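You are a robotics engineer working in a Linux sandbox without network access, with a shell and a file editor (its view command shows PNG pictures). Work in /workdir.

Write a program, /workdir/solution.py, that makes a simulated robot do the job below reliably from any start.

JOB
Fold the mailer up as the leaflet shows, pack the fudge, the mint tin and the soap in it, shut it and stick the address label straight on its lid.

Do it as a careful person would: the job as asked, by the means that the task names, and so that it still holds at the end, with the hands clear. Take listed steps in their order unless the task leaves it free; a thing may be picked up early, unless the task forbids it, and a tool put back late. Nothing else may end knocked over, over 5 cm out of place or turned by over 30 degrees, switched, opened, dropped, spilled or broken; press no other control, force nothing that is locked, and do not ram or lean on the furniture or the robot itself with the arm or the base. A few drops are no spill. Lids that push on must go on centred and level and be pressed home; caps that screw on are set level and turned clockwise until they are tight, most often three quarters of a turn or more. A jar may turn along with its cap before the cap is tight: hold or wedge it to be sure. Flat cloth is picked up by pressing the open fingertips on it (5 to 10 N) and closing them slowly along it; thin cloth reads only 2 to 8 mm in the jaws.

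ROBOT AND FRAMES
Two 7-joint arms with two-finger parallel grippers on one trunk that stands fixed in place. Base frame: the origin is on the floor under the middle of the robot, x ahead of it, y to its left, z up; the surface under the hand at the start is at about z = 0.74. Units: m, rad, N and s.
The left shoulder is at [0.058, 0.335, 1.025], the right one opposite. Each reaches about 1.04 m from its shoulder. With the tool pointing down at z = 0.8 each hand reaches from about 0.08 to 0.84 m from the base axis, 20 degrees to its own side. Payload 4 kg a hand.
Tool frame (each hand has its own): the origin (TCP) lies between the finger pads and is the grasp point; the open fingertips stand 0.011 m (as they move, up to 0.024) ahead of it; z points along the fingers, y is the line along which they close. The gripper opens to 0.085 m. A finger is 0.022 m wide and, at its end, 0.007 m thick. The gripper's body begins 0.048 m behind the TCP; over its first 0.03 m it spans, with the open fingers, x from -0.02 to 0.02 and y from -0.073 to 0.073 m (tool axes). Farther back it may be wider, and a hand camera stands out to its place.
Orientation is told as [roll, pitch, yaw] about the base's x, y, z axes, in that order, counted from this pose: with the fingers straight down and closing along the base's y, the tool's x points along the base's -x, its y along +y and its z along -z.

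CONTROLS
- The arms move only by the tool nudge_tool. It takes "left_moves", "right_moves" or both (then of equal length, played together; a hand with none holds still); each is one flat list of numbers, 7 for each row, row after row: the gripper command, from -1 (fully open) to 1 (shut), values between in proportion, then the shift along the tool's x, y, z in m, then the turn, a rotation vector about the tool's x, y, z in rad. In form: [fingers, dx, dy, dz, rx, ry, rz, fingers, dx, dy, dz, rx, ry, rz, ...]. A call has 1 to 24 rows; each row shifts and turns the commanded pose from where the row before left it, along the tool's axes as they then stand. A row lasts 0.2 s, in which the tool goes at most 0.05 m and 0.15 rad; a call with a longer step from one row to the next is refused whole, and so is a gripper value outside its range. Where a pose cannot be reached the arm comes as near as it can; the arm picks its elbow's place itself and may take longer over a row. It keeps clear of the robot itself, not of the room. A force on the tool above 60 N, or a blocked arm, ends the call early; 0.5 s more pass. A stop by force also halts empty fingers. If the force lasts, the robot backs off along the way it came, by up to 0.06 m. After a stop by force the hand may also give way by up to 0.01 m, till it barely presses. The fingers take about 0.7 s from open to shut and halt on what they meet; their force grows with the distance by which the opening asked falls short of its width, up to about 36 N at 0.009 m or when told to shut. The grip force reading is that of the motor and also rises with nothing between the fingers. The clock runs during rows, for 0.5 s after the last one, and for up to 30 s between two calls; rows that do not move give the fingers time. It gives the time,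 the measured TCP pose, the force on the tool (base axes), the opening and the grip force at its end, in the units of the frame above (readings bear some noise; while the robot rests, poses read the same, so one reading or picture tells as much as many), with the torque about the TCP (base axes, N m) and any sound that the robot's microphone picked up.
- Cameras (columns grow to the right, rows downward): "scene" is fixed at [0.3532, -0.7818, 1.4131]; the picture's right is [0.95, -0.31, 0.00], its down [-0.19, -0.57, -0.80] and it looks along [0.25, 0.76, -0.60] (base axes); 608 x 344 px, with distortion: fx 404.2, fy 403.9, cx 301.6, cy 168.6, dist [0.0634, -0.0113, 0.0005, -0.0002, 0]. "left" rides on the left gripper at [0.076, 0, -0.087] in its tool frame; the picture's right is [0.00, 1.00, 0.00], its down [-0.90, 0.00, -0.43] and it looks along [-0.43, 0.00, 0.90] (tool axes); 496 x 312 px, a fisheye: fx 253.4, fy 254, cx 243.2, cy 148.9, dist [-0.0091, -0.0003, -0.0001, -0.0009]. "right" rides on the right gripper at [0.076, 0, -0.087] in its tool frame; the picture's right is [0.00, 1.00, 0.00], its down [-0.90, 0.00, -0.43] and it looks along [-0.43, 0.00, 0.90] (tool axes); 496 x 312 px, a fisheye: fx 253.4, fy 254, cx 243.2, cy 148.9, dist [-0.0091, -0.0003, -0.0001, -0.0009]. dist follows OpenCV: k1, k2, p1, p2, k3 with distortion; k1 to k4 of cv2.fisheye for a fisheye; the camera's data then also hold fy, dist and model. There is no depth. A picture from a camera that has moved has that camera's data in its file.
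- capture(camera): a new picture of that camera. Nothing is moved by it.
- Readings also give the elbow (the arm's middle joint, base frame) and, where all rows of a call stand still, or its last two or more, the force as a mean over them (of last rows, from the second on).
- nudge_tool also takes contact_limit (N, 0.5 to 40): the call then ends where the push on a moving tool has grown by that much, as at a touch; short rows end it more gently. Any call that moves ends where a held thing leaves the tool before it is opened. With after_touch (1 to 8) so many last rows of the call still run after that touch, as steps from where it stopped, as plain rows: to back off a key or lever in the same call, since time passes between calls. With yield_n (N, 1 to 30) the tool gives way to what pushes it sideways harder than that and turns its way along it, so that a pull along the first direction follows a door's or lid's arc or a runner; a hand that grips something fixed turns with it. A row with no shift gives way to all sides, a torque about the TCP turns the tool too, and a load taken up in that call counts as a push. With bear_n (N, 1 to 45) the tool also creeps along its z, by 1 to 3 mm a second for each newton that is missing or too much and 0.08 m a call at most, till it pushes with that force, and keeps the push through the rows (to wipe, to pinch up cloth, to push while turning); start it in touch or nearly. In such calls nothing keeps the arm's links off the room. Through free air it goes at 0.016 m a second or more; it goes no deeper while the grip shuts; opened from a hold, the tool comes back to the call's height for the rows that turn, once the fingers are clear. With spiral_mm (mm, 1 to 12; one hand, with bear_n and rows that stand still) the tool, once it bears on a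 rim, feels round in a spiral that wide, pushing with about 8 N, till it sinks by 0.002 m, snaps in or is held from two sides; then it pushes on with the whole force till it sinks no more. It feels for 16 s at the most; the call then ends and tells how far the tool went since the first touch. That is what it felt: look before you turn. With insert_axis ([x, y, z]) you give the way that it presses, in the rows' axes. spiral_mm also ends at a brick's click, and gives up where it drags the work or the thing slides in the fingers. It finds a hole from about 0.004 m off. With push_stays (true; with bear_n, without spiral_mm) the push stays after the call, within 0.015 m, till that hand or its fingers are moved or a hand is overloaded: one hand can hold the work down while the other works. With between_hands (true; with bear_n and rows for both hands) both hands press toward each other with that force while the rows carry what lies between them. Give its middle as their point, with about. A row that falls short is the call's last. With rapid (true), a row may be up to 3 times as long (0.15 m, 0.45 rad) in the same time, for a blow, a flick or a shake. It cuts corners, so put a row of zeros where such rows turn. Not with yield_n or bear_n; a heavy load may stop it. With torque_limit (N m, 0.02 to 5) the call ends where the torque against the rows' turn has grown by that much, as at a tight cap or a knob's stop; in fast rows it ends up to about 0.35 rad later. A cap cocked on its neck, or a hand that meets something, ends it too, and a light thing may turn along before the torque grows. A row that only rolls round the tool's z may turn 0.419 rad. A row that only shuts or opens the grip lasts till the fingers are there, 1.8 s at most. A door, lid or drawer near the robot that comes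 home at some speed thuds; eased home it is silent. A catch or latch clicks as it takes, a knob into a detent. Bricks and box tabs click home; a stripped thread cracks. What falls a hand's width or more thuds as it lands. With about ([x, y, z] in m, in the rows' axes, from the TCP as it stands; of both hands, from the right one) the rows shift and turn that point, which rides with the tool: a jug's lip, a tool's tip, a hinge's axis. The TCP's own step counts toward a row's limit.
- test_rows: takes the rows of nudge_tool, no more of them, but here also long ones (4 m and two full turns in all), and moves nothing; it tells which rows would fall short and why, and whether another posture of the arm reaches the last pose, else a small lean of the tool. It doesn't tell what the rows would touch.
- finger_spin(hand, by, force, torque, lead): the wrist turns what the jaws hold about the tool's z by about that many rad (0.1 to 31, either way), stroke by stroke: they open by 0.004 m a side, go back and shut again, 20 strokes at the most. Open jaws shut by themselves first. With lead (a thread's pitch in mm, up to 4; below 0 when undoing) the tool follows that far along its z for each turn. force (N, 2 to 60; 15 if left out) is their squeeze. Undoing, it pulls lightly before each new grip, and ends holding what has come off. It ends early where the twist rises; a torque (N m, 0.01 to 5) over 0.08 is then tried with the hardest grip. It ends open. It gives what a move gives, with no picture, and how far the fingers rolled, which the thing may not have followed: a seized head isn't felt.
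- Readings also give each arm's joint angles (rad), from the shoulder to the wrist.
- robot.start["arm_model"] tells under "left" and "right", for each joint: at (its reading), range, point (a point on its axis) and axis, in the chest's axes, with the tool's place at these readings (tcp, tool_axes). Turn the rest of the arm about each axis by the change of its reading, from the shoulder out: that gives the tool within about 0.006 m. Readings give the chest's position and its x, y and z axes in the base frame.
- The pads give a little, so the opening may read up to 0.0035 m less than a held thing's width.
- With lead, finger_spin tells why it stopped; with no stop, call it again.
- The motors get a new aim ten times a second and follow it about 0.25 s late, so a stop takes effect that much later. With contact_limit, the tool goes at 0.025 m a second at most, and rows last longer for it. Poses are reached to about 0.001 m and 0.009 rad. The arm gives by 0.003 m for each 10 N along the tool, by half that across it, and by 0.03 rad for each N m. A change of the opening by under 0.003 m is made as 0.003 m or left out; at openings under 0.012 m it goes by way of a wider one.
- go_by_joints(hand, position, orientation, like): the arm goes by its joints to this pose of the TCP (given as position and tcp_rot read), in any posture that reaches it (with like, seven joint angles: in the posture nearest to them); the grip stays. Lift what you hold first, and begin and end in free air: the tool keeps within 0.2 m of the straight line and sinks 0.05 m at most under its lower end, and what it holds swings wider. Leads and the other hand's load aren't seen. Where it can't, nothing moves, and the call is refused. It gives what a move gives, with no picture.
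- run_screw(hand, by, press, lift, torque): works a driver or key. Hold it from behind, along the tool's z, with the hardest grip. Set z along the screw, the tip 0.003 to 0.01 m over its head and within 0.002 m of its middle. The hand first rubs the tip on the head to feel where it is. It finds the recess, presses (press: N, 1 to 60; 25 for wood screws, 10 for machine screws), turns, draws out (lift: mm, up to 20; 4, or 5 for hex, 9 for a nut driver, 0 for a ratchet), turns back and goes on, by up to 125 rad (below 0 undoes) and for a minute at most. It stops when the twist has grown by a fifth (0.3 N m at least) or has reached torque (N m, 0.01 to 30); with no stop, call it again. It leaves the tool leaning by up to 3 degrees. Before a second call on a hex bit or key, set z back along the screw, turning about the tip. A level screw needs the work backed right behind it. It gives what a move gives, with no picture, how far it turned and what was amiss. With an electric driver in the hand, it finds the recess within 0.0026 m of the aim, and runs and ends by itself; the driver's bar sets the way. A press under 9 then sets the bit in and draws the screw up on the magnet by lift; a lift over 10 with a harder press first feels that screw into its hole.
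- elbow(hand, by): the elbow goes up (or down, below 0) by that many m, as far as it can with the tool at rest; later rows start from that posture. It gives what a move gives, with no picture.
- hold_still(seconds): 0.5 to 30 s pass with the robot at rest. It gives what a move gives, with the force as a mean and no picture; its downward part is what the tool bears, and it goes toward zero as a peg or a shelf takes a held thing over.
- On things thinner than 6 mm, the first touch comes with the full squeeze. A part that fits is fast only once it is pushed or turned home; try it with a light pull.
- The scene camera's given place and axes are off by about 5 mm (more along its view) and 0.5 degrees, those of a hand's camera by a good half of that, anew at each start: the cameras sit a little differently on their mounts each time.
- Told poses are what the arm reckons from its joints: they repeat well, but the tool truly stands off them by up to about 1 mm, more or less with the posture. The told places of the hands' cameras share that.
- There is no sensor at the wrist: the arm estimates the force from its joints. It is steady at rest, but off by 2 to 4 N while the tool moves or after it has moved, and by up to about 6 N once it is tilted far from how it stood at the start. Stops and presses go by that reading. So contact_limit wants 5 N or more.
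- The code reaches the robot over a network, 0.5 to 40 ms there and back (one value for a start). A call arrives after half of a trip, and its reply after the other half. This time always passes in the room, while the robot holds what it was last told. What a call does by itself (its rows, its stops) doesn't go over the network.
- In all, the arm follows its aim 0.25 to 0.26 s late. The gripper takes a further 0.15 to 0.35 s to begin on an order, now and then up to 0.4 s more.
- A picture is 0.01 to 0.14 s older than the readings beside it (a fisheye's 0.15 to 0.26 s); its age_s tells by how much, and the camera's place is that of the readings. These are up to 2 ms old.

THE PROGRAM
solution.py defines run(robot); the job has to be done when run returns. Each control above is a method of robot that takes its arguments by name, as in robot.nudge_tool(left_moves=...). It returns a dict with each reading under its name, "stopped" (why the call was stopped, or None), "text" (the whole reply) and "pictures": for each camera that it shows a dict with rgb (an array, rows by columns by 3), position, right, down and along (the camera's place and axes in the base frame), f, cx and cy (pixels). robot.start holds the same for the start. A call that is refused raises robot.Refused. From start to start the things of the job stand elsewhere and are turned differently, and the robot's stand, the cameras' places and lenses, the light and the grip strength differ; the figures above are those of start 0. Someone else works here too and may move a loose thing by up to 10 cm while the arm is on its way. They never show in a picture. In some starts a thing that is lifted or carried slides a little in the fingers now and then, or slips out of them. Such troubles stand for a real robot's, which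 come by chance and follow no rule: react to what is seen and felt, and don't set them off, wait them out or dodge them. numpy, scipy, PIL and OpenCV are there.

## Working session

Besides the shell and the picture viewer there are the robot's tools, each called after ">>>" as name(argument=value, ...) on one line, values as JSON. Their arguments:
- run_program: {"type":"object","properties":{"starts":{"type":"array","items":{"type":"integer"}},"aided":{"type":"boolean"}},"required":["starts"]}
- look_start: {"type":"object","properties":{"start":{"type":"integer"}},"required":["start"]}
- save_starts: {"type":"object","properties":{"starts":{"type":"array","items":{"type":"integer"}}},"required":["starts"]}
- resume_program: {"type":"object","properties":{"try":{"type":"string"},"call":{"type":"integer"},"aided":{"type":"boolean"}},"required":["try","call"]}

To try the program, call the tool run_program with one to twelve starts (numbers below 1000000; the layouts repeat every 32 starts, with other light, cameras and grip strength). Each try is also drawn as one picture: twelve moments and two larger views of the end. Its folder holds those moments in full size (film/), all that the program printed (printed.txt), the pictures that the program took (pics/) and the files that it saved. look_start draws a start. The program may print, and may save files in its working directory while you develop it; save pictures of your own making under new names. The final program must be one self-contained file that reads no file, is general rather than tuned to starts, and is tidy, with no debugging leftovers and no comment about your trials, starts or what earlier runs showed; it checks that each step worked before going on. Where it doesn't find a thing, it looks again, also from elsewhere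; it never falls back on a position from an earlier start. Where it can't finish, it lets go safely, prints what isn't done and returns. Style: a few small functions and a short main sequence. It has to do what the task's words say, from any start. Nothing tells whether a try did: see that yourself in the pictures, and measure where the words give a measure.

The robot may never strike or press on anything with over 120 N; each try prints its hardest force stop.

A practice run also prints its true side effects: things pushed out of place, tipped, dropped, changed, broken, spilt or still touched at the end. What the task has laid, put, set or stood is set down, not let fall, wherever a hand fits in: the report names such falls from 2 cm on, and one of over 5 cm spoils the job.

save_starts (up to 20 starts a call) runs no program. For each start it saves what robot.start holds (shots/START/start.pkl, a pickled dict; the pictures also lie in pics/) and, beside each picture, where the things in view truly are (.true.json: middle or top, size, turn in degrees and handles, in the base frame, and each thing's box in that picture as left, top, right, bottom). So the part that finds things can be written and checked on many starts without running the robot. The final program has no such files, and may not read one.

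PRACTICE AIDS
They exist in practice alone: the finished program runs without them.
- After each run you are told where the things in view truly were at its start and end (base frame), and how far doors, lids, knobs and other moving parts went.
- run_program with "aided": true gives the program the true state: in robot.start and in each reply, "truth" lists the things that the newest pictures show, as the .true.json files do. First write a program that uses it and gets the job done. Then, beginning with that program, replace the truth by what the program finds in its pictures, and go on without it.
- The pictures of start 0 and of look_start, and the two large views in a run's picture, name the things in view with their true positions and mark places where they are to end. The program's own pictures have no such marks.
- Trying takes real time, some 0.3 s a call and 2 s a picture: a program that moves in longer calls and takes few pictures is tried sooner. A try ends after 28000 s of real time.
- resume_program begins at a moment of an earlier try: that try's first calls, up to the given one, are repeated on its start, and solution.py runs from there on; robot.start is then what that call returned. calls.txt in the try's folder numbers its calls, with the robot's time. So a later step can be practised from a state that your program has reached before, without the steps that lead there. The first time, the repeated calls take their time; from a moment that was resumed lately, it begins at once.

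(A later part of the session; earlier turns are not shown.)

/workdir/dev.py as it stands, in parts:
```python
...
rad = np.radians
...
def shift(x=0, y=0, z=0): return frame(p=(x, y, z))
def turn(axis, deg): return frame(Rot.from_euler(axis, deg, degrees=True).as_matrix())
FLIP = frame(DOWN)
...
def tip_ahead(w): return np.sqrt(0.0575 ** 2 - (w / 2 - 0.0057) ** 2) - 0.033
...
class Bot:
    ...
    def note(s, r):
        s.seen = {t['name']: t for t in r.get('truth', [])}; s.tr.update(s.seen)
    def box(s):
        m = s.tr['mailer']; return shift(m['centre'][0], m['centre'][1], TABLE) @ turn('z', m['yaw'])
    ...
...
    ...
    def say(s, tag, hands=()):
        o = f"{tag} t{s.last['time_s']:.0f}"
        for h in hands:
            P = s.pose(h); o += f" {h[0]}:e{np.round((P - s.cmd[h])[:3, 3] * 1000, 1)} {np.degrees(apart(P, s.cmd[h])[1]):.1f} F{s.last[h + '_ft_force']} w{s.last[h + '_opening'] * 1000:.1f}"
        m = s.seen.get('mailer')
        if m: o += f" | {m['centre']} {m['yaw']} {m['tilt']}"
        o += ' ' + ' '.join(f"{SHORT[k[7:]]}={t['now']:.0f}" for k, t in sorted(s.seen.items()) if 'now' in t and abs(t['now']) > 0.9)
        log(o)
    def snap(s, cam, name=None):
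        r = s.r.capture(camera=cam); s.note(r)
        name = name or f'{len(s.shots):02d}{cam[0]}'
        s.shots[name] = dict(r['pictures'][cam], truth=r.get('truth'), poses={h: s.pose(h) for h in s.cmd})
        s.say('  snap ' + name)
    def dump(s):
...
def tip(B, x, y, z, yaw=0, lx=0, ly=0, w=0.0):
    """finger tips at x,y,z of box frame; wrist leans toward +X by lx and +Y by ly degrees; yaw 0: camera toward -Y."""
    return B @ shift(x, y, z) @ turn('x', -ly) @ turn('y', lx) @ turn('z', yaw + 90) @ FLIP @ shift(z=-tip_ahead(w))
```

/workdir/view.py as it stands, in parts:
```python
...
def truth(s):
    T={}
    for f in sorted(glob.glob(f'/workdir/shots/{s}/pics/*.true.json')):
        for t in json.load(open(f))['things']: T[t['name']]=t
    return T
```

View /workdir/v/a.png

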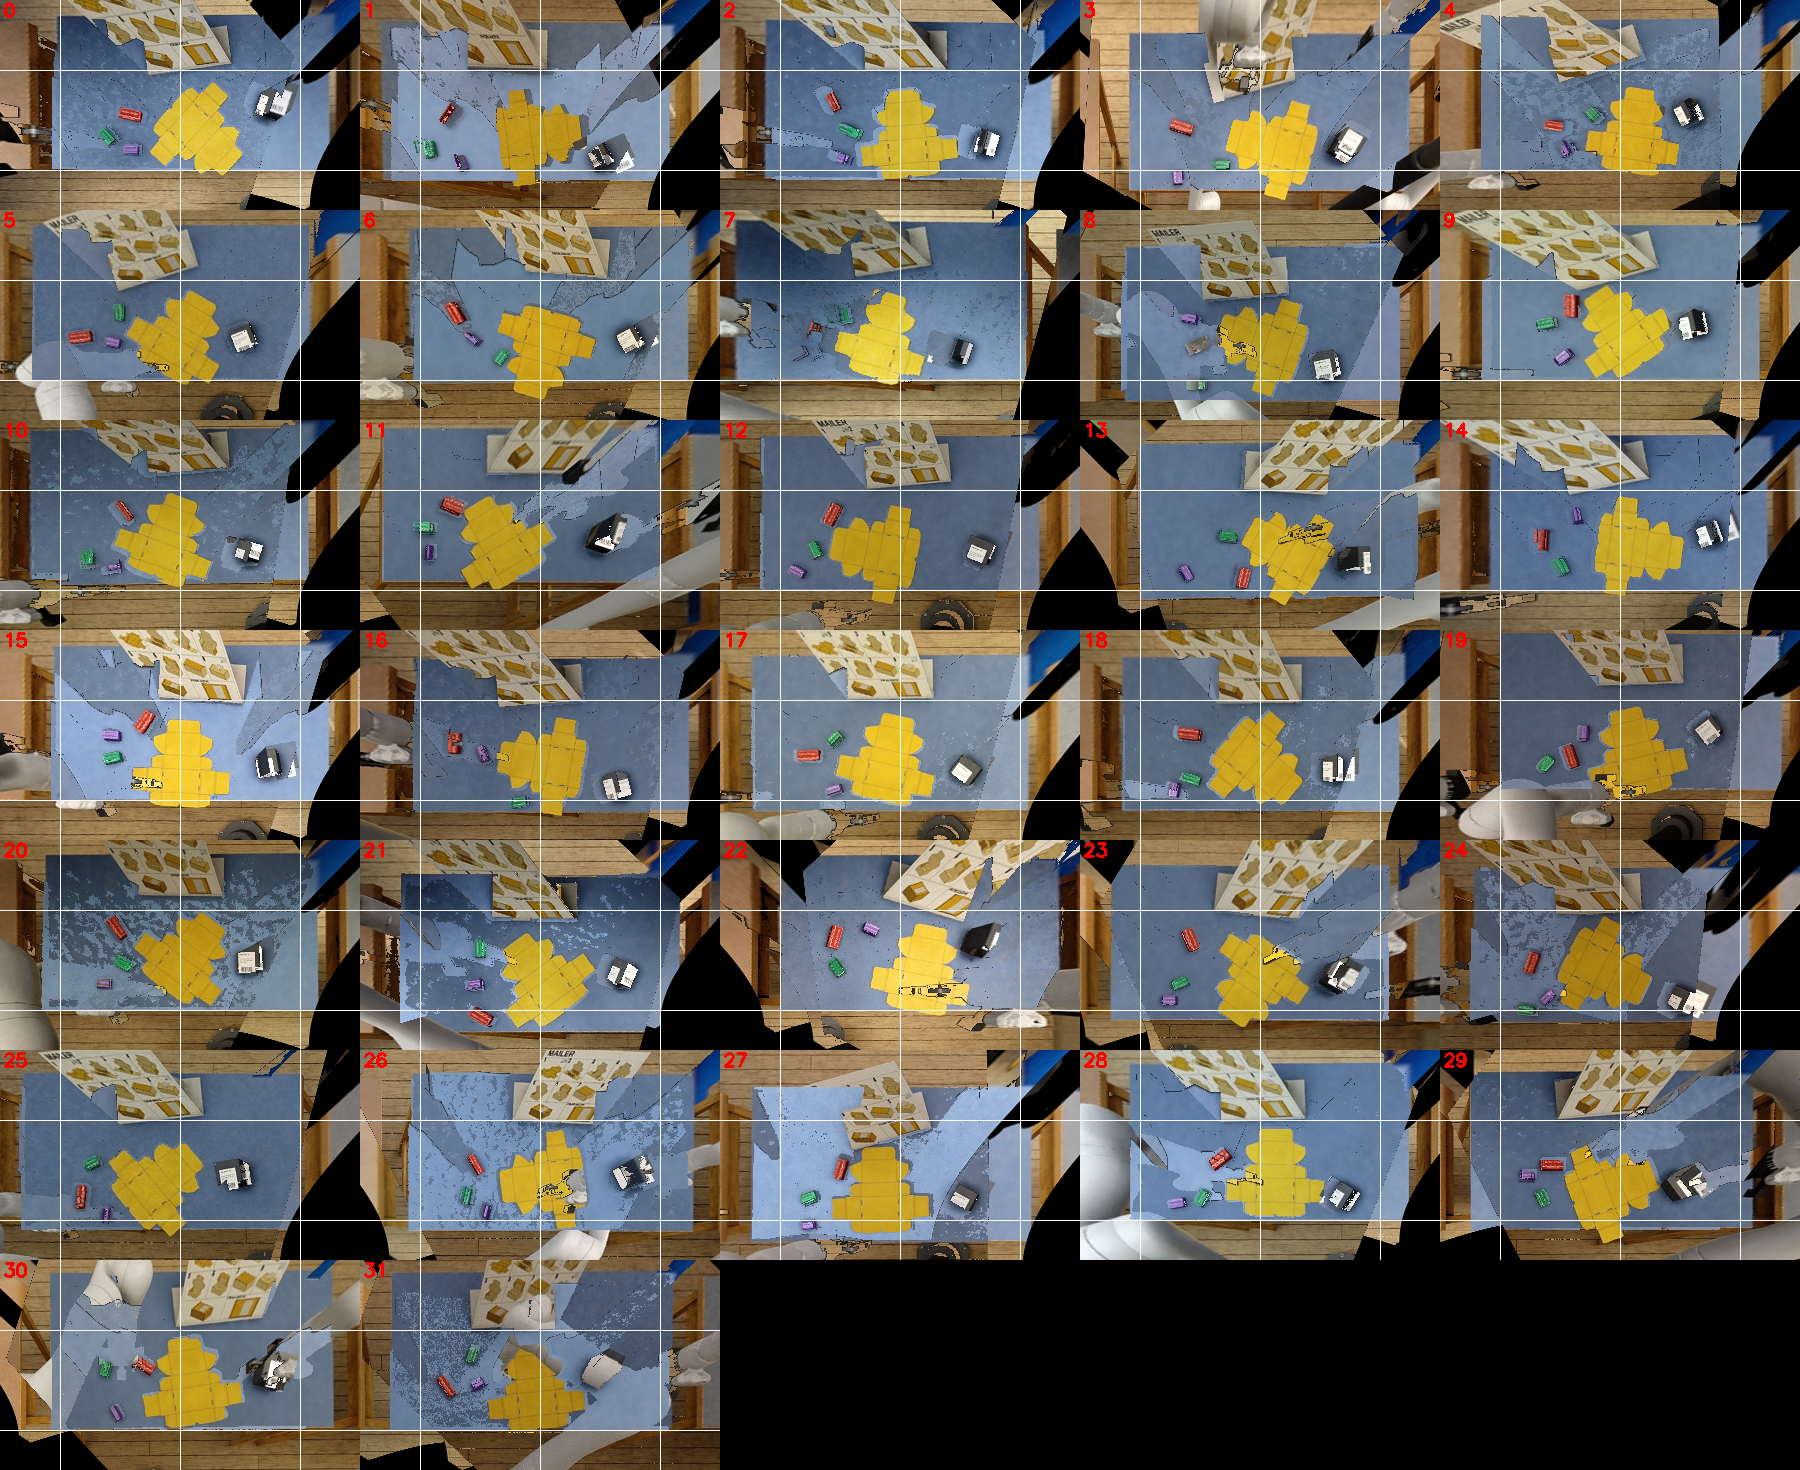

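```bash
cd /workdir && ls && cat base.py && cat dev.py && cat e3.py && cat mk lg sheet.py view.py
```

```text
base.py
dev.py
e1.py
e2.py
e3.py
lg
mk
mv0.py
outline.py
pics
runs
sheet.py
shots
solution.py
start0
v
view.py
import numpy as np, cv2, pickle
from scipy.spatial.transform import Rotation as Rot

DOWN = np.diag([-1.0, 1.0, -1.0])
def rpy_to_R(rpy): return Rot.from_euler('xyz', rpy).as_matrix() @ DOWN
def R_to_rpy(R): return Rot.from_matrix(R @ DOWN).as_euler('xyz')
def unit(v):
    v = np.asarray(v, float); return v / np.linalg.norm(v)
def Kof(p): return np.array([[p['f'], 0, p['cx']], [0, p['fy'], p['cy']], [0, 0, 1.0]])
def axes(p): return np.array([p['right'], p['down'], p['along']], float)
def project(p, P):
    P = np.asarray(P, float)
    c = (P - p['position']) @ axes(p).T
    x, y, z = c[..., 0], c[..., 1], c[..., 2]
    k = p['dist']
    if p['model'] == 'fisheye':
        r = np.hypot(x, y) + 1e-12
        t = np.arctan2(r, z); t2 = t * t
        s = t * (1 + t2 * (k[0] + t2 * (k[1] + t2 * (k[2] + t2 * k[3])))) / r
        u, v = x * s, y * s
        ok = t < 1.3
    else:
        ok = z > 0.02
        z = np.where(ok, z, 1)
        a, b = x / z, y / z; r2 = a * a + b * b
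        ok &= r2 < 1.5
        g = 1 + r2 * (k[0] + r2 * (k[1] + r2 * k[4]))
        u = a * g + 2 * k[2] * a * b + k[3] * (r2 + 2 * a * a)
        v = b * g + k[2] * (r2 + 2 * b * b) + 2 * k[3] * a * b
    out = np.stack([p['f'] * u + p['cx'], p['fy'] * v + p['cy']], -1)
    out[~ok] = -1e4
    return out
def rays(p, uv):
    uv = np.asarray(uv, float).reshape(-1, 1, 2)
    d = np.asarray(p['dist'], float)
    n = cv2.fisheye.undistortPoints(uv, Kof(p), d) if p['model'] == 'fisheye' else cv2.undistortPoints(uv, Kof(p), d)
    n = np.c_[n.reshape(-1, 2), np.ones(len(uv))]
    r = n @ axes(p)
    return r / np.linalg.norm(r, axis=1)[:, None]
def on_plane(p, uv, z):
    r = rays(p, uv); o = np.asarray(p['position'])
    return o + r * ((z - o[2]) / r[:, 2])[:, None]
def ortho(p, origin, ex, ey, w, h, res):
    i, j = np.meshgrid(np.arange(w), np.arange(h))
    P = np.asarray(origin) + res * (i[..., None] * np.asarray(ex) + j[..., None] * np.asarray(ey))
    m = project(p, P).astype(np.float32)
    return cv2.remap(p['rgb'], m[..., 0], m[..., 1], cv2.INTER_CUBIC)
import time
LOG = open('log.txt', 'w')
def log(*a): print(*a, file=LOG, flush=True)
np.set_printoptions(precision=4, suppress=True, linewidth=200)
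CAM_P = np.array([0.076, 0, -0.087])
CAM_R = np.array([[0, 1, 0], [-0.9023, 0, -0.4312], [-0.4312, 0, 0.9023]])
TABLE = 0.74
rad = np.radians
def frame(R=np.eye(3), p=(0, 0, 0)):
    T = np.eye(4); T[:3, :3] = R; T[:3, 3] = p; return T
def shift(x=0, y=0, z=0): return frame(p=(x, y, z))
def turn(axis, deg): return frame(Rot.from_euler(axis, deg, degrees=True).as_matrix())
FLIP = frame(DOWN)
inv = np.linalg.inv
def tip_ahead(w): return np.sqrt(0.0575 ** 2 - (w / 2 - 0.0057) ** 2) - 0.033
def blend(A, B, t):
    w = Rot.from_matrix(A[:3, :3].T @ B[:3, :3]).as_rotvec()
    return frame(A[:3, :3] @ Rot.from_rotvec(w * t).as_matrix(), A[:3, 3] + t * (B[:3, 3] - A[:3, 3]))
def apart(A, B): return np.linalg.norm(A[:3, 3] - B[:3, 3]), Rot.from_matrix(A[:3, :3].T @ B[:3, :3]).magnitude()
SHORT = {'front wall': 'F', 'back wall': 'B', 'lid': 'Lid', 'tuck flap': 'T'}
for a in ('left', 'right'):
    for k, v in {'front ear': 'fe', 'back ear': 'be', 'outer wall': 'o', 'wall top': 't', 'inner wall': 'i', 'lid wing': 'w'}.items():
        SHORT[a + ' ' + k] = a[0].upper() + v
class Bot:
    def __init__(s, robot):
        s.r = robot; s.last = robot.start; s.shots = {}; s.tr = {}
        s.cmd = {h: s.pose(h) for h in ('left', 'right')}
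        s.w = {h: min(0.085, s.last[h + '_opening']) if s.last[h + '_opening'] > 0.005 else 0 for h in s.cmd}
        s.note(s.last); s.t0 = time.time()
    def note(s, r):
        s.seen = {t['name']: t for t in r.get('truth', [])}; s.tr.update(s.seen)
    def box(s):
        m = s.tr['mailer']; return shift(m['centre'][0], m['centre'][1], TABLE) @ turn('z', m['yaw'])
    def pose(s, h): return frame(rpy_to_R(s.last[h + '_tcp_rot']), s.last[h + '_position'])
    def rows(s, h, way, step):
        out = []; A = s.cmd[h]
        for B in way:
            if np.isscalar(B):
                s.w[h] = B; out.append([1 - 2 * B / 0.085] + [0] * 6); continue
            d, a = apart(A, B); n = int(max(1, np.ceil(d / step), np.ceil(a / min(0.14, step * 8))))
            P = A
            for i in range(n):
                Q = blend(A, B, (i + 1) / n); D = inv(P) @ Q; P = Q
                out.append([1 - 2 * s.w[h] / 0.085, *D[:3, 3], *Rot.from_matrix(D[:3, :3]).as_rotvec()])
            A = B
        s.cmd[h] = A
        return out
    def go(s, tag='', step=0.04, left=None, right=None, sync=False, **kw):
        ways = {h: w for h, w in (('left', left), ('right', right)) if w is not None}
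        if sync:
            for h in ways: s.cmd[h] = s.pose(h)
        R = {h: s.rows(h, w, step) for h, w in ways.items()}
        n = max(map(len, R.values()))
        for h in R: R[h] += [[R[h][-1][0]] + [0] * 6] * (n - len(R[h]))
        for i in range(0, n, 24):
            s.last = s.r.nudge_tool(**{h + '_moves': [float(x) for r in R[h][i:i + 24] for x in r] for h in R}, **kw)
            s.extra()
            if s.last['stopped'] or 'out of reach' in s.last['text']: break
        s.note(s.last)
        if tag: s.say(tag, R)
        if s.last['stopped'] or 'out of reach' in s.last['text']:
            for h in R: s.cmd[h] = s.pose(h)
    def extra(s):
        for l in s.last['text'].split('\n'):
            if not l.startswith(('time_s', 'left_', 'right_', 'chest', 'left joints allow', 'right joints allow')): log('   >>', l[:300])
    def say(s, tag, hands=()):
        o = f"{tag} t{s.last['time_s']:.0f}"
        for h in hands:
            P = s.pose(h); o += f" {h[0]}:e{np.round((P - s.cmd[h])[:3, 3] * 1000, 1)} {np.degrees(apart(P, s.cmd[h])[1]):.1f} F{s.last[h + '_ft_force']} w{s.last[h + '_opening'] * 1000:.1f}"
        m = s.seen.get('mailer')
        if m: o += f" | {m['centre']} {m['yaw']} {m['tilt']}"
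        o += ' ' + ' '.join(f"{SHORT[k[7:]]}={t['now']:.0f}" for k, t in sorted(s.seen.items()) if 'now' in t and abs(t['now']) > 0.9)
        log(o)
    def snap(s, cam, name=None):
        r = s.r.capture(camera=cam); s.note(r)
        name = name or f'{len(s.shots):02d}{cam[0]}'
        s.shots[name] = dict(r['pictures'][cam], truth=r.get('truth'), poses={h: s.pose(h) for h in s.cmd})
        s.say('  snap ' + name)
    def dump(s):
        pickle.dump(s.shots, open('shots.pkl', 'wb')); log('real', time.time() - s.t0)
def tip(B, x, y, z, yaw=0, lx=0, ly=0, w=0.0):
    """finger tips at x,y,z of box frame; wrist leans toward +X by lx and +Y by ly degrees; yaw 0: camera toward -Y."""
    return B @ shift(x, y, z) @ turn('x', -ly) @ turn('y', lx) @ turn('z', yaw + 90) @ FLIP @ shift(z=-tip_ahead(w))
def run(robot):
    b = Bot(robot); B = b.box()
    b.go('', left=[0.0, tip(B, -0.06, -0.085, 0.05, 0, -40)], right=[0.0, tip(B, 0.17, -0.088, 0.1), tip(B, 0.17, -0.088, 0.02)])
    b.go('', left=[tip(B, -0.06, -0.085, 0.01, 0, -40)])
    b.go('l', left=[tip(B, -0.06, -0.085, 0.001, 0, -40)], step=0.003)
    def Q(a, r, over=0.0, lean=0):
        return tip(B, 0.095 + r * np.cos(rad(a)), -0.088, 0.0013 + r * np.sin(rad(a)), 0, lean, 0) @ shift(y=-0.0075, z=over)
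    b.snap('right')
    b.go('', right=[Q(0, 0.062, 0.0016)], step=0.004)
    b.go('in', right=[Q(0, 0.051, 0.0016)], step=0.003)
    b.go('a90', right=[Q(k, 0.051, 0.0016) for k in range(5,91,5)])
    b.go('off', right=[Q(80, 0.07)])
    ang = lambda: b.seen['mailer right front ear']['now']
    def wait(t): b.last = robot.hold_still(seconds=t); b.note(b.last); b.say(f'wait{t}', ['right'])
    for top, hold in ((170, 0), (170, 2), (170, 5), (170, 12), (170, 30), (178, 5)):
        a0 = ang()
        ln = lambda a: np.clip(110 - a, 10, 45)
        s = max(a0 - 20, 18)
        b.go('', right=[Q(s, 0.075, 0, ln(s)), Q(s, 0.045, 0, ln(s))], step=0.02)
        b.go(f'push{top}', right=[Q(a, 0.045, 0, ln(a)) for a in np.linspace(s, top, 10)])
        if hold: wait(hold)
        b.go('back', right=[Q(a, 0.045, 0, ln(a)) for a in np.linspace(top, top - 60, 5)] + [Q(top - 60, 0.075, 0, ln(top - 60))])
    b.snap('right')
    b.dump()
#!/bin/sh
cd /workdir; cat base.py dev.py "$@" > solution.py
#!/bin/sh
cd /workdir; d=$(ls -d runs/${1}* | tail -1); cat $d/log.txt; tail -15 $d/printed.txt
import sys,glob,os
from view import *
run=sorted(glob.glob('/workdir/runs/*'))[-1] if sys.argv[1]=='-' else glob.glob('/workdir/runs/'+sys.argv[1]+'*')[0]
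S=pickle.load(open(run+'/shots.pkl','rb'))
keys=[k for k in S if len(sys.argv)<3 or any(a in k for a in sys.argv[2:])]
from base import project
ims=[]
for k in keys:
    p=S[k]; im=p['rgb']
    if p['model']!='fisheye':
        m=[t for t in (p.get('truth') or []) if t['name']=='mailer']
        c=project(p,np.array([m[0]['centre'] if m else [0.55,0,0.74]])+[0,0,0.06])[0]
        x=int(np.clip(c[0]-124,0,608-248)); y=int(np.clip(c[1]-78,0,344-156))
        im=cv2.resize(im[y:y+156,x:x+248],(496,312),interpolation=cv2.INTER_CUBIC)
    im=im.copy(); cv2.putText(im,k,(3,16),0,0.6,(255,0,0),2); ims.append(im)
n=3 if len(ims)<=9 else 4
while len(ims)%n: ims.append(ims[0]*0)
save('/workdir/v/a.png',np.vstack([np.hstack(ims[i:i+n]) for i in range(0,len(ims),n)]))
import pickle, cv2, numpy as np, sys
def load(s): return pickle.load(open(f'/workdir/shots/{s}/start.pkl','rb'))
def save(name,rgb,scale=1):
    if scale!=1: rgb=cv2.resize(rgb,None,fx=scale,fy=scale,interpolation=cv2.INTER_CUBIC)
    cv2.imwrite(name,rgb[:,:,::-1])
import json,glob
def truth(s):
    T={}
    for f in sorted(glob.glob(f'/workdir/shots/{s}/pics/*.true.json')):
        for t in json.load(open(f))['things']: T[t['name']]=t
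    return T
```

View /workdir/start0/pics/000_scene.png

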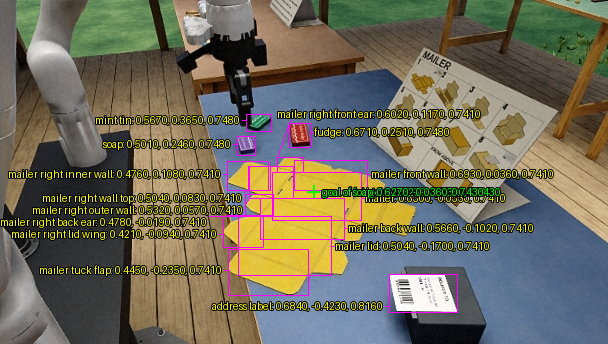

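```bash
cd /workdir && ls v runs runs/$(ls runs | tail -1) && python3 -c "
from view import *
for s in range(32):
    T=truth(s)
    m=T['mailer']; f=T.get('label feeder'); l=T.get('address label')
    print(s,m['centre'][:2],m['yaw'],'| lab',l and l['centre'][:2],l and l['yaw'],'|',[(k[:4],T[k]['centre'][:2]) for k in T if not k.startswith(('mailer','label','address'))])
"
```

```text
runs:
003_start2
004_start2
005_start2
006_start2
007_start2
008_start2
008_start34
009_start15
009_start28
009_start30
009_start31
009_start4

runs/009_start4:
calls.txt
film
film.png
log.txt
pics
printed.txt
shots.pkl
solution.py

v:
a.png
b.png
c.png
0 [0.63, -0.033] 138.0 | lab [0.684, -0.423] -108.0 | [('fudg', [0.671, 0.251]), ('mint', [0.567, 0.365]), ('soap', [0.501, 0.246])]
1 [0.562, 0.082] -173.0 | lab [0.431, -0.327] -65.0 | [('fudg', [0.675, 0.444]), ('mint', [0.505, 0.554]), ('soap', [0.436, 0.397])]
2 [0.487, -0.051] -85.0 | lab [0.493, -0.422] -105.0 | [('fudg', [0.73, 0.322]), ('mint', [0.586, 0.228]), ('soap', [0.455, 0.276])]
3 [0.498, -0.136] -15.0 | lab [0.475, -0.386] -121.0 | [('fudg', [0.607, 0.387]), ('mint', [0.424, 0.188]), ('soap', [0.361, 0.407])]
4 [0.519, -0.041] -99.0 | lab [0.658, -0.347] -64.0 | [('fudg', [0.629, 0.341]), ('mint', [0.685, 0.147]), ('soap', [0.506, 0.275])]
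5 [0.549, 0.037] -120.0 | lab [0.577, -0.331] -69.0 | [('fudg', [0.613, 0.496]), ('mint', [0.736, 0.302]), ('soap', [0.588, 0.335])]
6 [0.63, -0.032] 74.0 | lab [0.577, -0.465] -62.0 | [('fudg', [0.741, 0.407]), ('mint', [0.517, 0.197]), ('soap', [0.609, 0.333])]
7 [0.53, 0.086] -106.0 | lab [0.508, -0.313] -109.0 | [('fudg', [0.653, 0.423]), ('mint', [0.721, 0.273]), ('soap', [0.527, 0.437])]
8 [0.569, -0.072] -18.0 | lab [0.438, -0.333] -78.0 | [('fudg', [0.575, 0.311]), ('mint', [0.38, 0.319]), ('soap', [0.71, 0.352])]
9 [0.584, -0.028] -56.0 | lab [0.636, -0.367] -77.0 | [('fudg', [0.764, 0.258]), ('mint', [0.676, 0.38]), ('soap', [0.511, 0.293])]
10 [0.595, 0.086] -111.0 | lab [0.568, -0.334] -107.0 | [('fudg', [0.803, 0.274]), ('mint', [0.568, 0.448]), ('soap', [0.525, 0.329])]
11 [0.583, 0.173] -59.0 | lab [0.621, -0.279] -108.0 | [('fudg', [0.822, 0.453]), ('mint', [0.713, 0.578]), ('soap', [0.59, 0.565])]
12 [0.581, 0.041] -11.0 | lab [0.564, -0.39] -112.0 | [('fudg', [0.779, 0.334]), ('mint', [0.601, 0.42]), ('soap', [0.495, 0.506])]
13 [0.545, -0.205] -30.0 | lab [0.498, -0.448] -88.0 | [('fudg', [0.453, 0.086]), ('mint', [0.66, 0.157]), ('soap', [0.479, 0.367])]
14 [0.626, -0.009] 172.0 | lab [0.645, -0.457] -70.0 | [('fudg', [0.652, 0.381]), ('mint', [0.521, 0.284]), ('soap', [0.774, 0.214])]
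15 [0.496, 0.001] -93.0 | lab [0.537, -0.445] -80.0 | [('fudg', [0.788, 0.176]), ('mint', [0.607, 0.335]), ('soap', [0.72, 0.339])]
16 [0.58, -0.083] -9.0 | lab [0.441, -0.389] -75.0 | [('fudg', [0.687, 0.426]), ('mint', [0.397, 0.107]), ('soap', [0.629, 0.287])]
17 [0.527, 0.079] -103.0 | lab [0.519, -0.302] -127.0 | [('fudg', [0.626, 0.457]), ('mint', [0.707, 0.326]), ('soap', [0.455, 0.33])]
18 [0.634, 0.065] 140.0 | lab [0.518, -0.36] -90.0 | [('fudg', [0.733, 0.349]), ('mint', [0.508, 0.338]), ('soap', [0.456, 0.428])]
19 [0.55, -0.092] -77.0 | lab [0.718, -0.457] -52.0 | [('fudg', [0.611, 0.241]), ('mint', [0.575, 0.364]), ('soap', [0.728, 0.177])]
20 [0.602, 0.019] -127.0 | lab [0.609, -0.344] -88.0 | [('fudg', [0.805, 0.319]), ('mint', [0.631, 0.282]), ('soap', [0.536, 0.377])]
21 [0.505, -0.048] -54.0 | lab [0.548, -0.394] -113.0 | [('fudg', [0.374, 0.287]), ('mint', [0.698, 0.299]), ('soap', [0.53, 0.321])]
22 [0.519, -0.096] -101.0 | lab [0.694, -0.358] -111.0 | [('fudg', [0.762, 0.332]), ('mint', [0.61, 0.315]), ('soap', [0.802, 0.154])]
23 [0.607, -0.022] 56.0 | lab [0.523, -0.341] -119.0 | [('fudg', [0.747, 0.353]), ('mint', [0.533, 0.402]), ('soap', [0.448, 0.457])]
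24 [0.644, 0.153] 153.0 | lab [0.429, -0.294] -115.0 | [('fudg', [0.644, 0.436]), ('mint', [0.411, 0.462]), ('soap', [0.47, 0.358])]
25 [0.53, 0.167] -140.0 | lab [0.577, -0.295] -80.0 | [('fudg', [0.514, 0.49]), ('mint', [0.672, 0.433]), ('soap', [0.423, 0.365])]
26 [0.606, -0.095] 7.0 | lab [0.592, -0.445] -63.0 | [('fudg', [0.677, 0.324]), ('mint', [0.521, 0.367]), ('soap', [0.447, 0.269])]
27 [0.471, 0.101] -88.0 | lab [0.487, -0.3] -119.0 | [('fudg', [0.661, 0.299]), ('mint', [0.513, 0.459]), ('soap', [0.376, 0.459])]
28 [0.549, -0.076] -91.0 | lab [0.487, -0.401] -122.0 | [('fudg', [0.7, 0.194]), ('mint', [0.514, 0.283]), ('soap', [0.485, 0.404])]
29 [0.521, 0.125] -160.0 | lab [0.53, -0.286] -53.0 | [('fudg', [0.665, 0.348]), ('mint', [0.502, 0.395]), ('soap', [0.618, 0.467])]
30 [0.546, -0.055] -82.0 | lab [0.62, -0.41] -102.0 | [('fudg', [0.715, 0.186]), ('mint', [0.699, 0.369]), ('soap', [0.481, 0.318])]
31 [0.521, 0.024] -84.0 | lab [0.651, -0.248] -116.0 | [('fudg', [0.61, 0.47]), ('mint', [0.766, 0.346]), ('soap', [0.628, 0.313])]
```

```bash
cd /workdir && python3 -c "
import pickle,glob
for r in sorted(glob.glob('runs/*')):
    try:
        S=pickle.load(open(r+'/shots.pkl','rb')); print(r,list(S))
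    except Exception as e: print(r,e)
"; ls runs/003_start2 runs/003_start2/pics; cat e1.py | head -40
```

```text
runs/003_start2 [Errno 2] No such file or directory: 'runs/003_start2/shots.pkl'
runs/004_start2 ['b0', 'b1', 'b2', 'b3', 'l0', 's', 'f0', 'f1']
runs/005_start2 ['00s', '01r', '02r', '03s', '04r', '05s', '06r', '07s']
runs/006_start2 ['00r', '01r', '02r', '03r', '04r', '05r', '06r']
runs/007_start2 ['00r', '01r', '02r', '03r']
runs/008_start2 ['00r', '01r']
runs/008_start34 ['00r', '01r']
runs/009_start15 ['00r', '01r']
runs/009_start28 ['00r', '01r']
runs/009_start30 ['00r', '01r']
runs/009_start31 ['00r', '01r']
runs/009_start4 ['00r', '01r']
runs/003_start2:
pics

runs/003_start2/pics:
000_left.json
000_left.png
000_right.json
000_right.png
000_scene.json
000_scene.png
def run(robot):
    b = Bot(robot)
    b.go('left', [0.45, 0.4, 1.05])
    print(b.last['text'])
    print({k:v for k,v in b.last.items() if k not in ('pictures','text')})
    b.look('right', [0.5, -0.05, 1.1], [0.56, -0.05, 0.74], [0, 1, 0], 'b0')
    b.look('right', [0.46, -0.2, 0.93], [0.5, -0.2, 0.74], [0, 1, 0], 'b1')
    b.look('right', [0.46, 0.08, 0.93], [0.5, 0.08, 0.74], [0, 1, 0], 'b2')
    b.look('right', [0.68, -0.04, 0.93], [0.72, -0.04, 0.74], [0, 1, 0], 'b3')
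    b.look('right', [0.72, -0.03, 1.05], [1.0, -0.02, 0.92], [0, 1, 0], 'l0')
    r=b.snap('scene','s')
    print(r['text']); print(r.keys())
    b.look('right', [0.45, -0.41, 1.05], [0.53, -0.42, 0.8], [0, 1, 0], 'f0')
    b.look('right', [0.28, -0.38, 0.87], [0.5, -0.42, 0.82], [0, -1, 0], 'f1')
    b.dump()
```

```bash
cd /workdir && python3 -c "
from view import *
S=pickle.load(open('runs/004_start2/shots.pkl','rb'))
save('v/a.png',S['l0']['rgb'],2.6)
save('v/b.png',np.vstack([np.hstack([S['b0']['rgb'],S['b1']['rgb']]),np.hstack([S['f0']['rgb'],S['f1']['rgb']])]),1.3)
"
```

```text
(no output)
```

View /workdir/v/a.png

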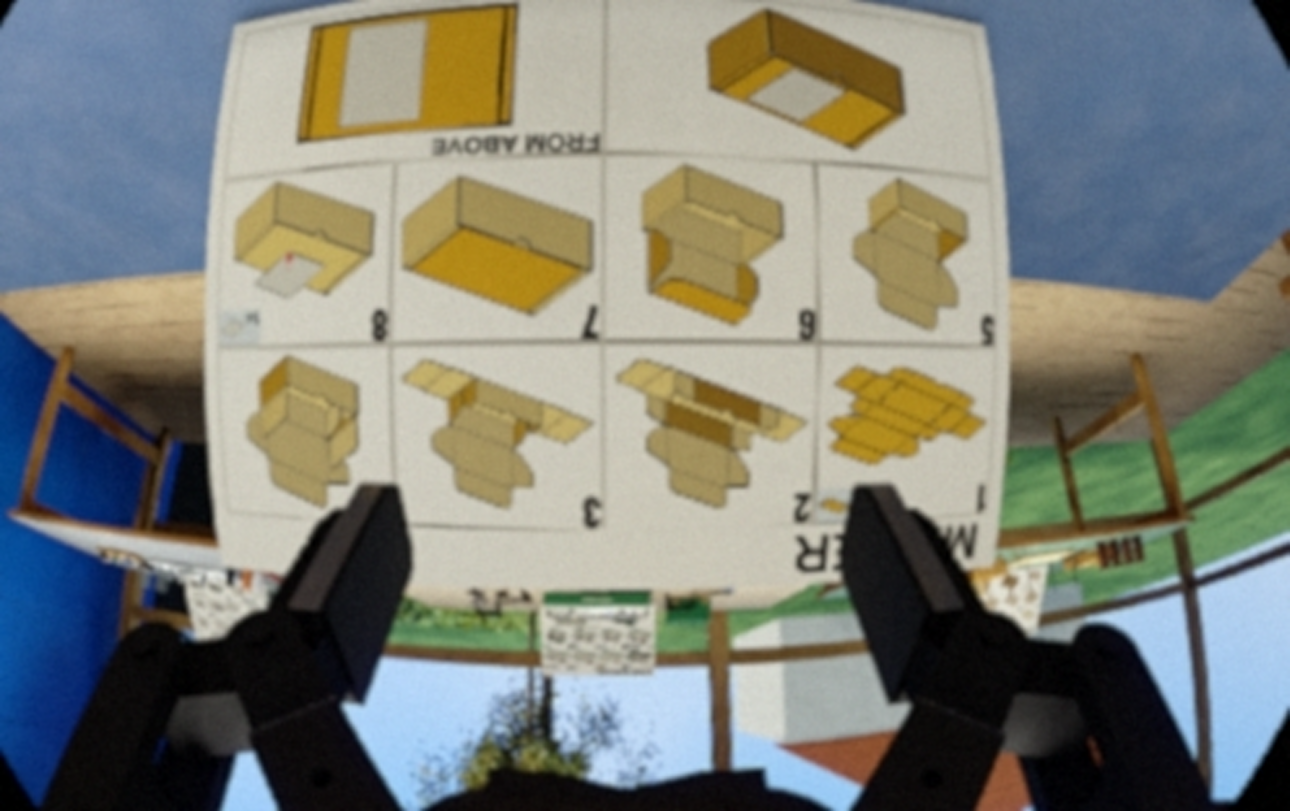

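View /workdir/v/b.png

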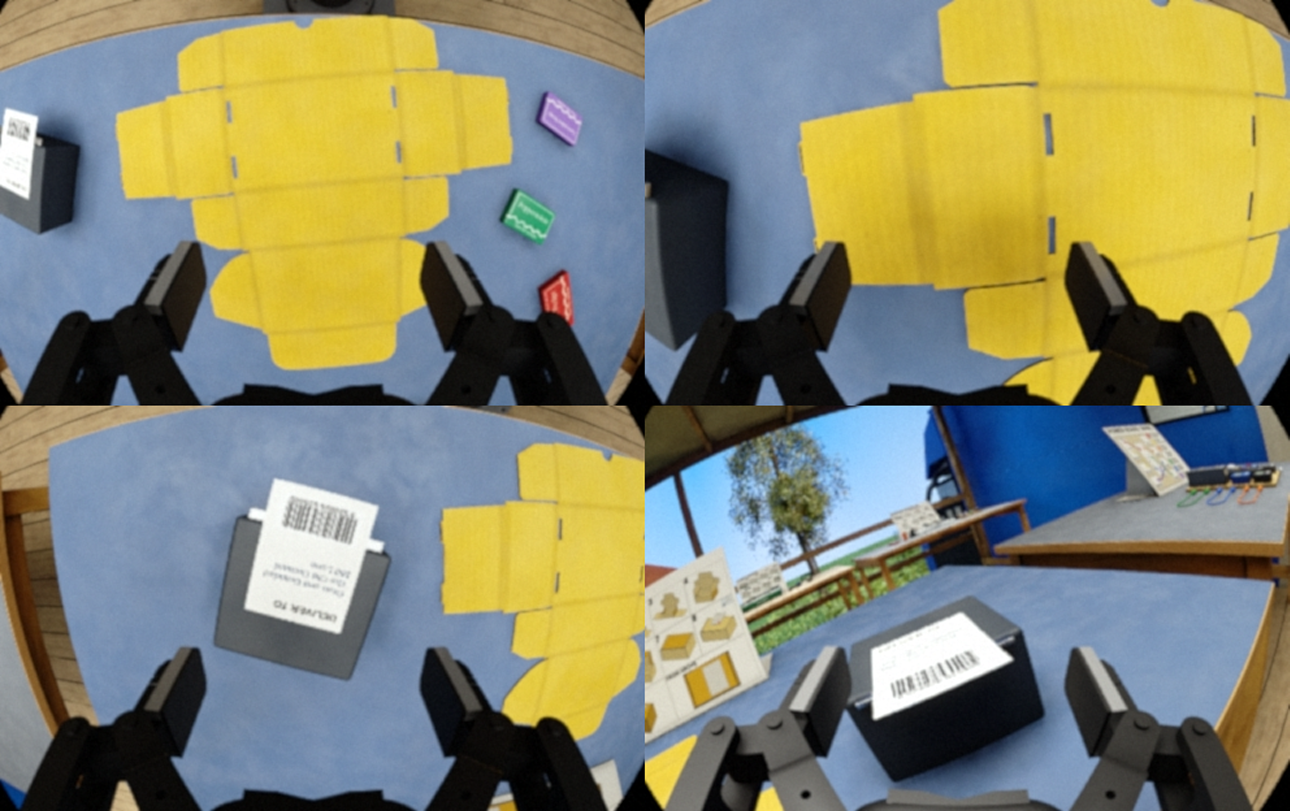

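```bash
cd /workdir && cat >> dev.py <<'EOF'
def fold(a): return turn('y', -a)
ZH = 0.00125
def wallH(sy): return shift(0, sy * 0.059, ZH) @ turn('z', sy * 90)
def sideH(sx): return shift(sx * 0.0983, 0, ZH) @ turn('z', 90 - sx * 90)
def earH(sx, sy, a): return wallH(sy) @ fold(a) @ shift(0, -sx * sy * 0.095) @ turn('z', -sx * sy * 90)
def pt(T, x=0, y=0, z=0): return (T @ [x, y, z, 1])[:3]
def wait(b, t): b.last = b.r.hold_still(seconds=t); b.note(b.last); b.say(f'wait{t}')
def lift(b, h, H, y, L, flip, to=90, r=None):
    """H hinge frame in base; flip=+1 camera toward hinge -y."""
    def Q(a, r, dz=0): return H @ shift(r * np.cos(rad(a)) + 0.0075, y, r * np.sin(rad(a)) - ZH - 0.0006 + dz) @ turn('z', flip * 90) @ FLIP @ shift(z=-tip_ahead(0))
    b.go('', **{h: [0.0, Q(0, L + 0.008, 0.1), Q(0, L + 0.008, 0.01)]})
    b.go('down', step=0.004, **{h: [Q(0, L + 0.008)]})
    b.go('in', step=0.003, **{h: [Q(0, L - 0.002)]})
    b.go('lifted', **{h: [Q(k, L - 0.002) for k in range(5, to + 1, 5)]})
    return Q
EOF
cat > e4.py <<'EOF'
def run(robot):
    b = Bot(robot); B = b.box()
    b.go('', left=[0.0, tip(B, -0.2, 0.0, 0.2, 90), tip(B, -0.17, 0.088, 0.12, 180)], right=[0.0, tip(B, -0.03, 0.09, 0.05, -90, 30)])
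    b.go('', right=[tip(B, -0.03, 0.09, 0.015, -90, 30)])
    b.go('hold', right=[tip(B, -0.03, 0.09, 0.005, -90, 30)], step=0.003)
    Q = lift(b, 'left', B @ earH(-1, 1, 0), -0.029, 0.053, 1)
    b.go('off', left=[Q(80, 0.08)])
    def G(a, e, back=0.0, s=35):
        return B @ earH(-1, 1, a) @ fold(e) @ shift(0.020, -0.032) @ turn('z', -s) @ turn('y', -90) @ turn('z', -90) @ shift(z=-tip_ahead(0) - back)
    b.go('pre', left=[0.04, G(0, 43, 0.06)])
    b.snap('left')
    b.go('at', left=[G(0, 43)], step=0.015)
    b.go('grip', left=[0.0])
    b.go('', right=[tip(B, 0.0, 0.09, 0.1, -90, 30), tip(B, 0.25, -0.02, 0.25, 0, 10)])
    E = lambda a: np.interp(a, [0, 80, 100, 147], [43, 0, -5, -15])
    for a0, a1 in ((0, 45), (45, 90), (90, 147)):
        b.go(f'a{a1}', left=[G(a, E(a)) for a in np.linspace(a0, a1, 10)[1:]])
        b.snap('right')
    wait(b, 8)
    b.go('ret', left=[G(a, E(a)) for a in np.linspace(147, 90, 10)[1:]])
    b.go('open', left=[0.04])
    b.go('out', left=[G(90, 0, 0.08)])
    b.snap('right'); b.snap('left'); b.snap('scene')
    b.dump()
EOF
./mk e4.py; python3 -c "
exec(open('solution.py').read())
B=np.eye(4)
def G(a, e, back=0.0, s=35):
        return B @ earH(-1, 1, a) @ fold(e) @ shift(0.020, -0.032) @ turn('z', -s) @ turn('y', -90) @ turn('z', -90) @ shift(z=-tip_ahead(0) - back)
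print(G(0,43)); print(G(90,0)); print(tip(B,0,0,0,180)); print(earH(-1,1,0)@turn('z',90)@FLIP)
"
```

```text
[[ 0.4195  0.682   0.5991 -0.1241]
 [ 0.8192 -0.     -0.5736  0.1049]
 [-0.3912  0.7314 -0.5587  0.0284]
 [ 0.      0.      0.      1.    ]]
[[ 0.5736 -0.      0.8192 -0.1348]
 [-0.     -1.     -0.      0.059 ]
 [ 0.8192  0.     -0.5736  0.0471]
 [ 0.      0.      0.      1.    ]]
[[ 0.      1.      0.      0.    ]
 [ 1.     -0.      0.      0.    ]
 [ 0.      0.     -1.      0.0242]
 [ 0.      0.      0.      1.    ]]
[[ 0.      1.      0.     -0.095 ]
 [ 1.     -0.      0.      0.059 ]
 [ 0.      0.     -1.      0.0013]
 [ 0.      0.      0.      1.    ]]
```

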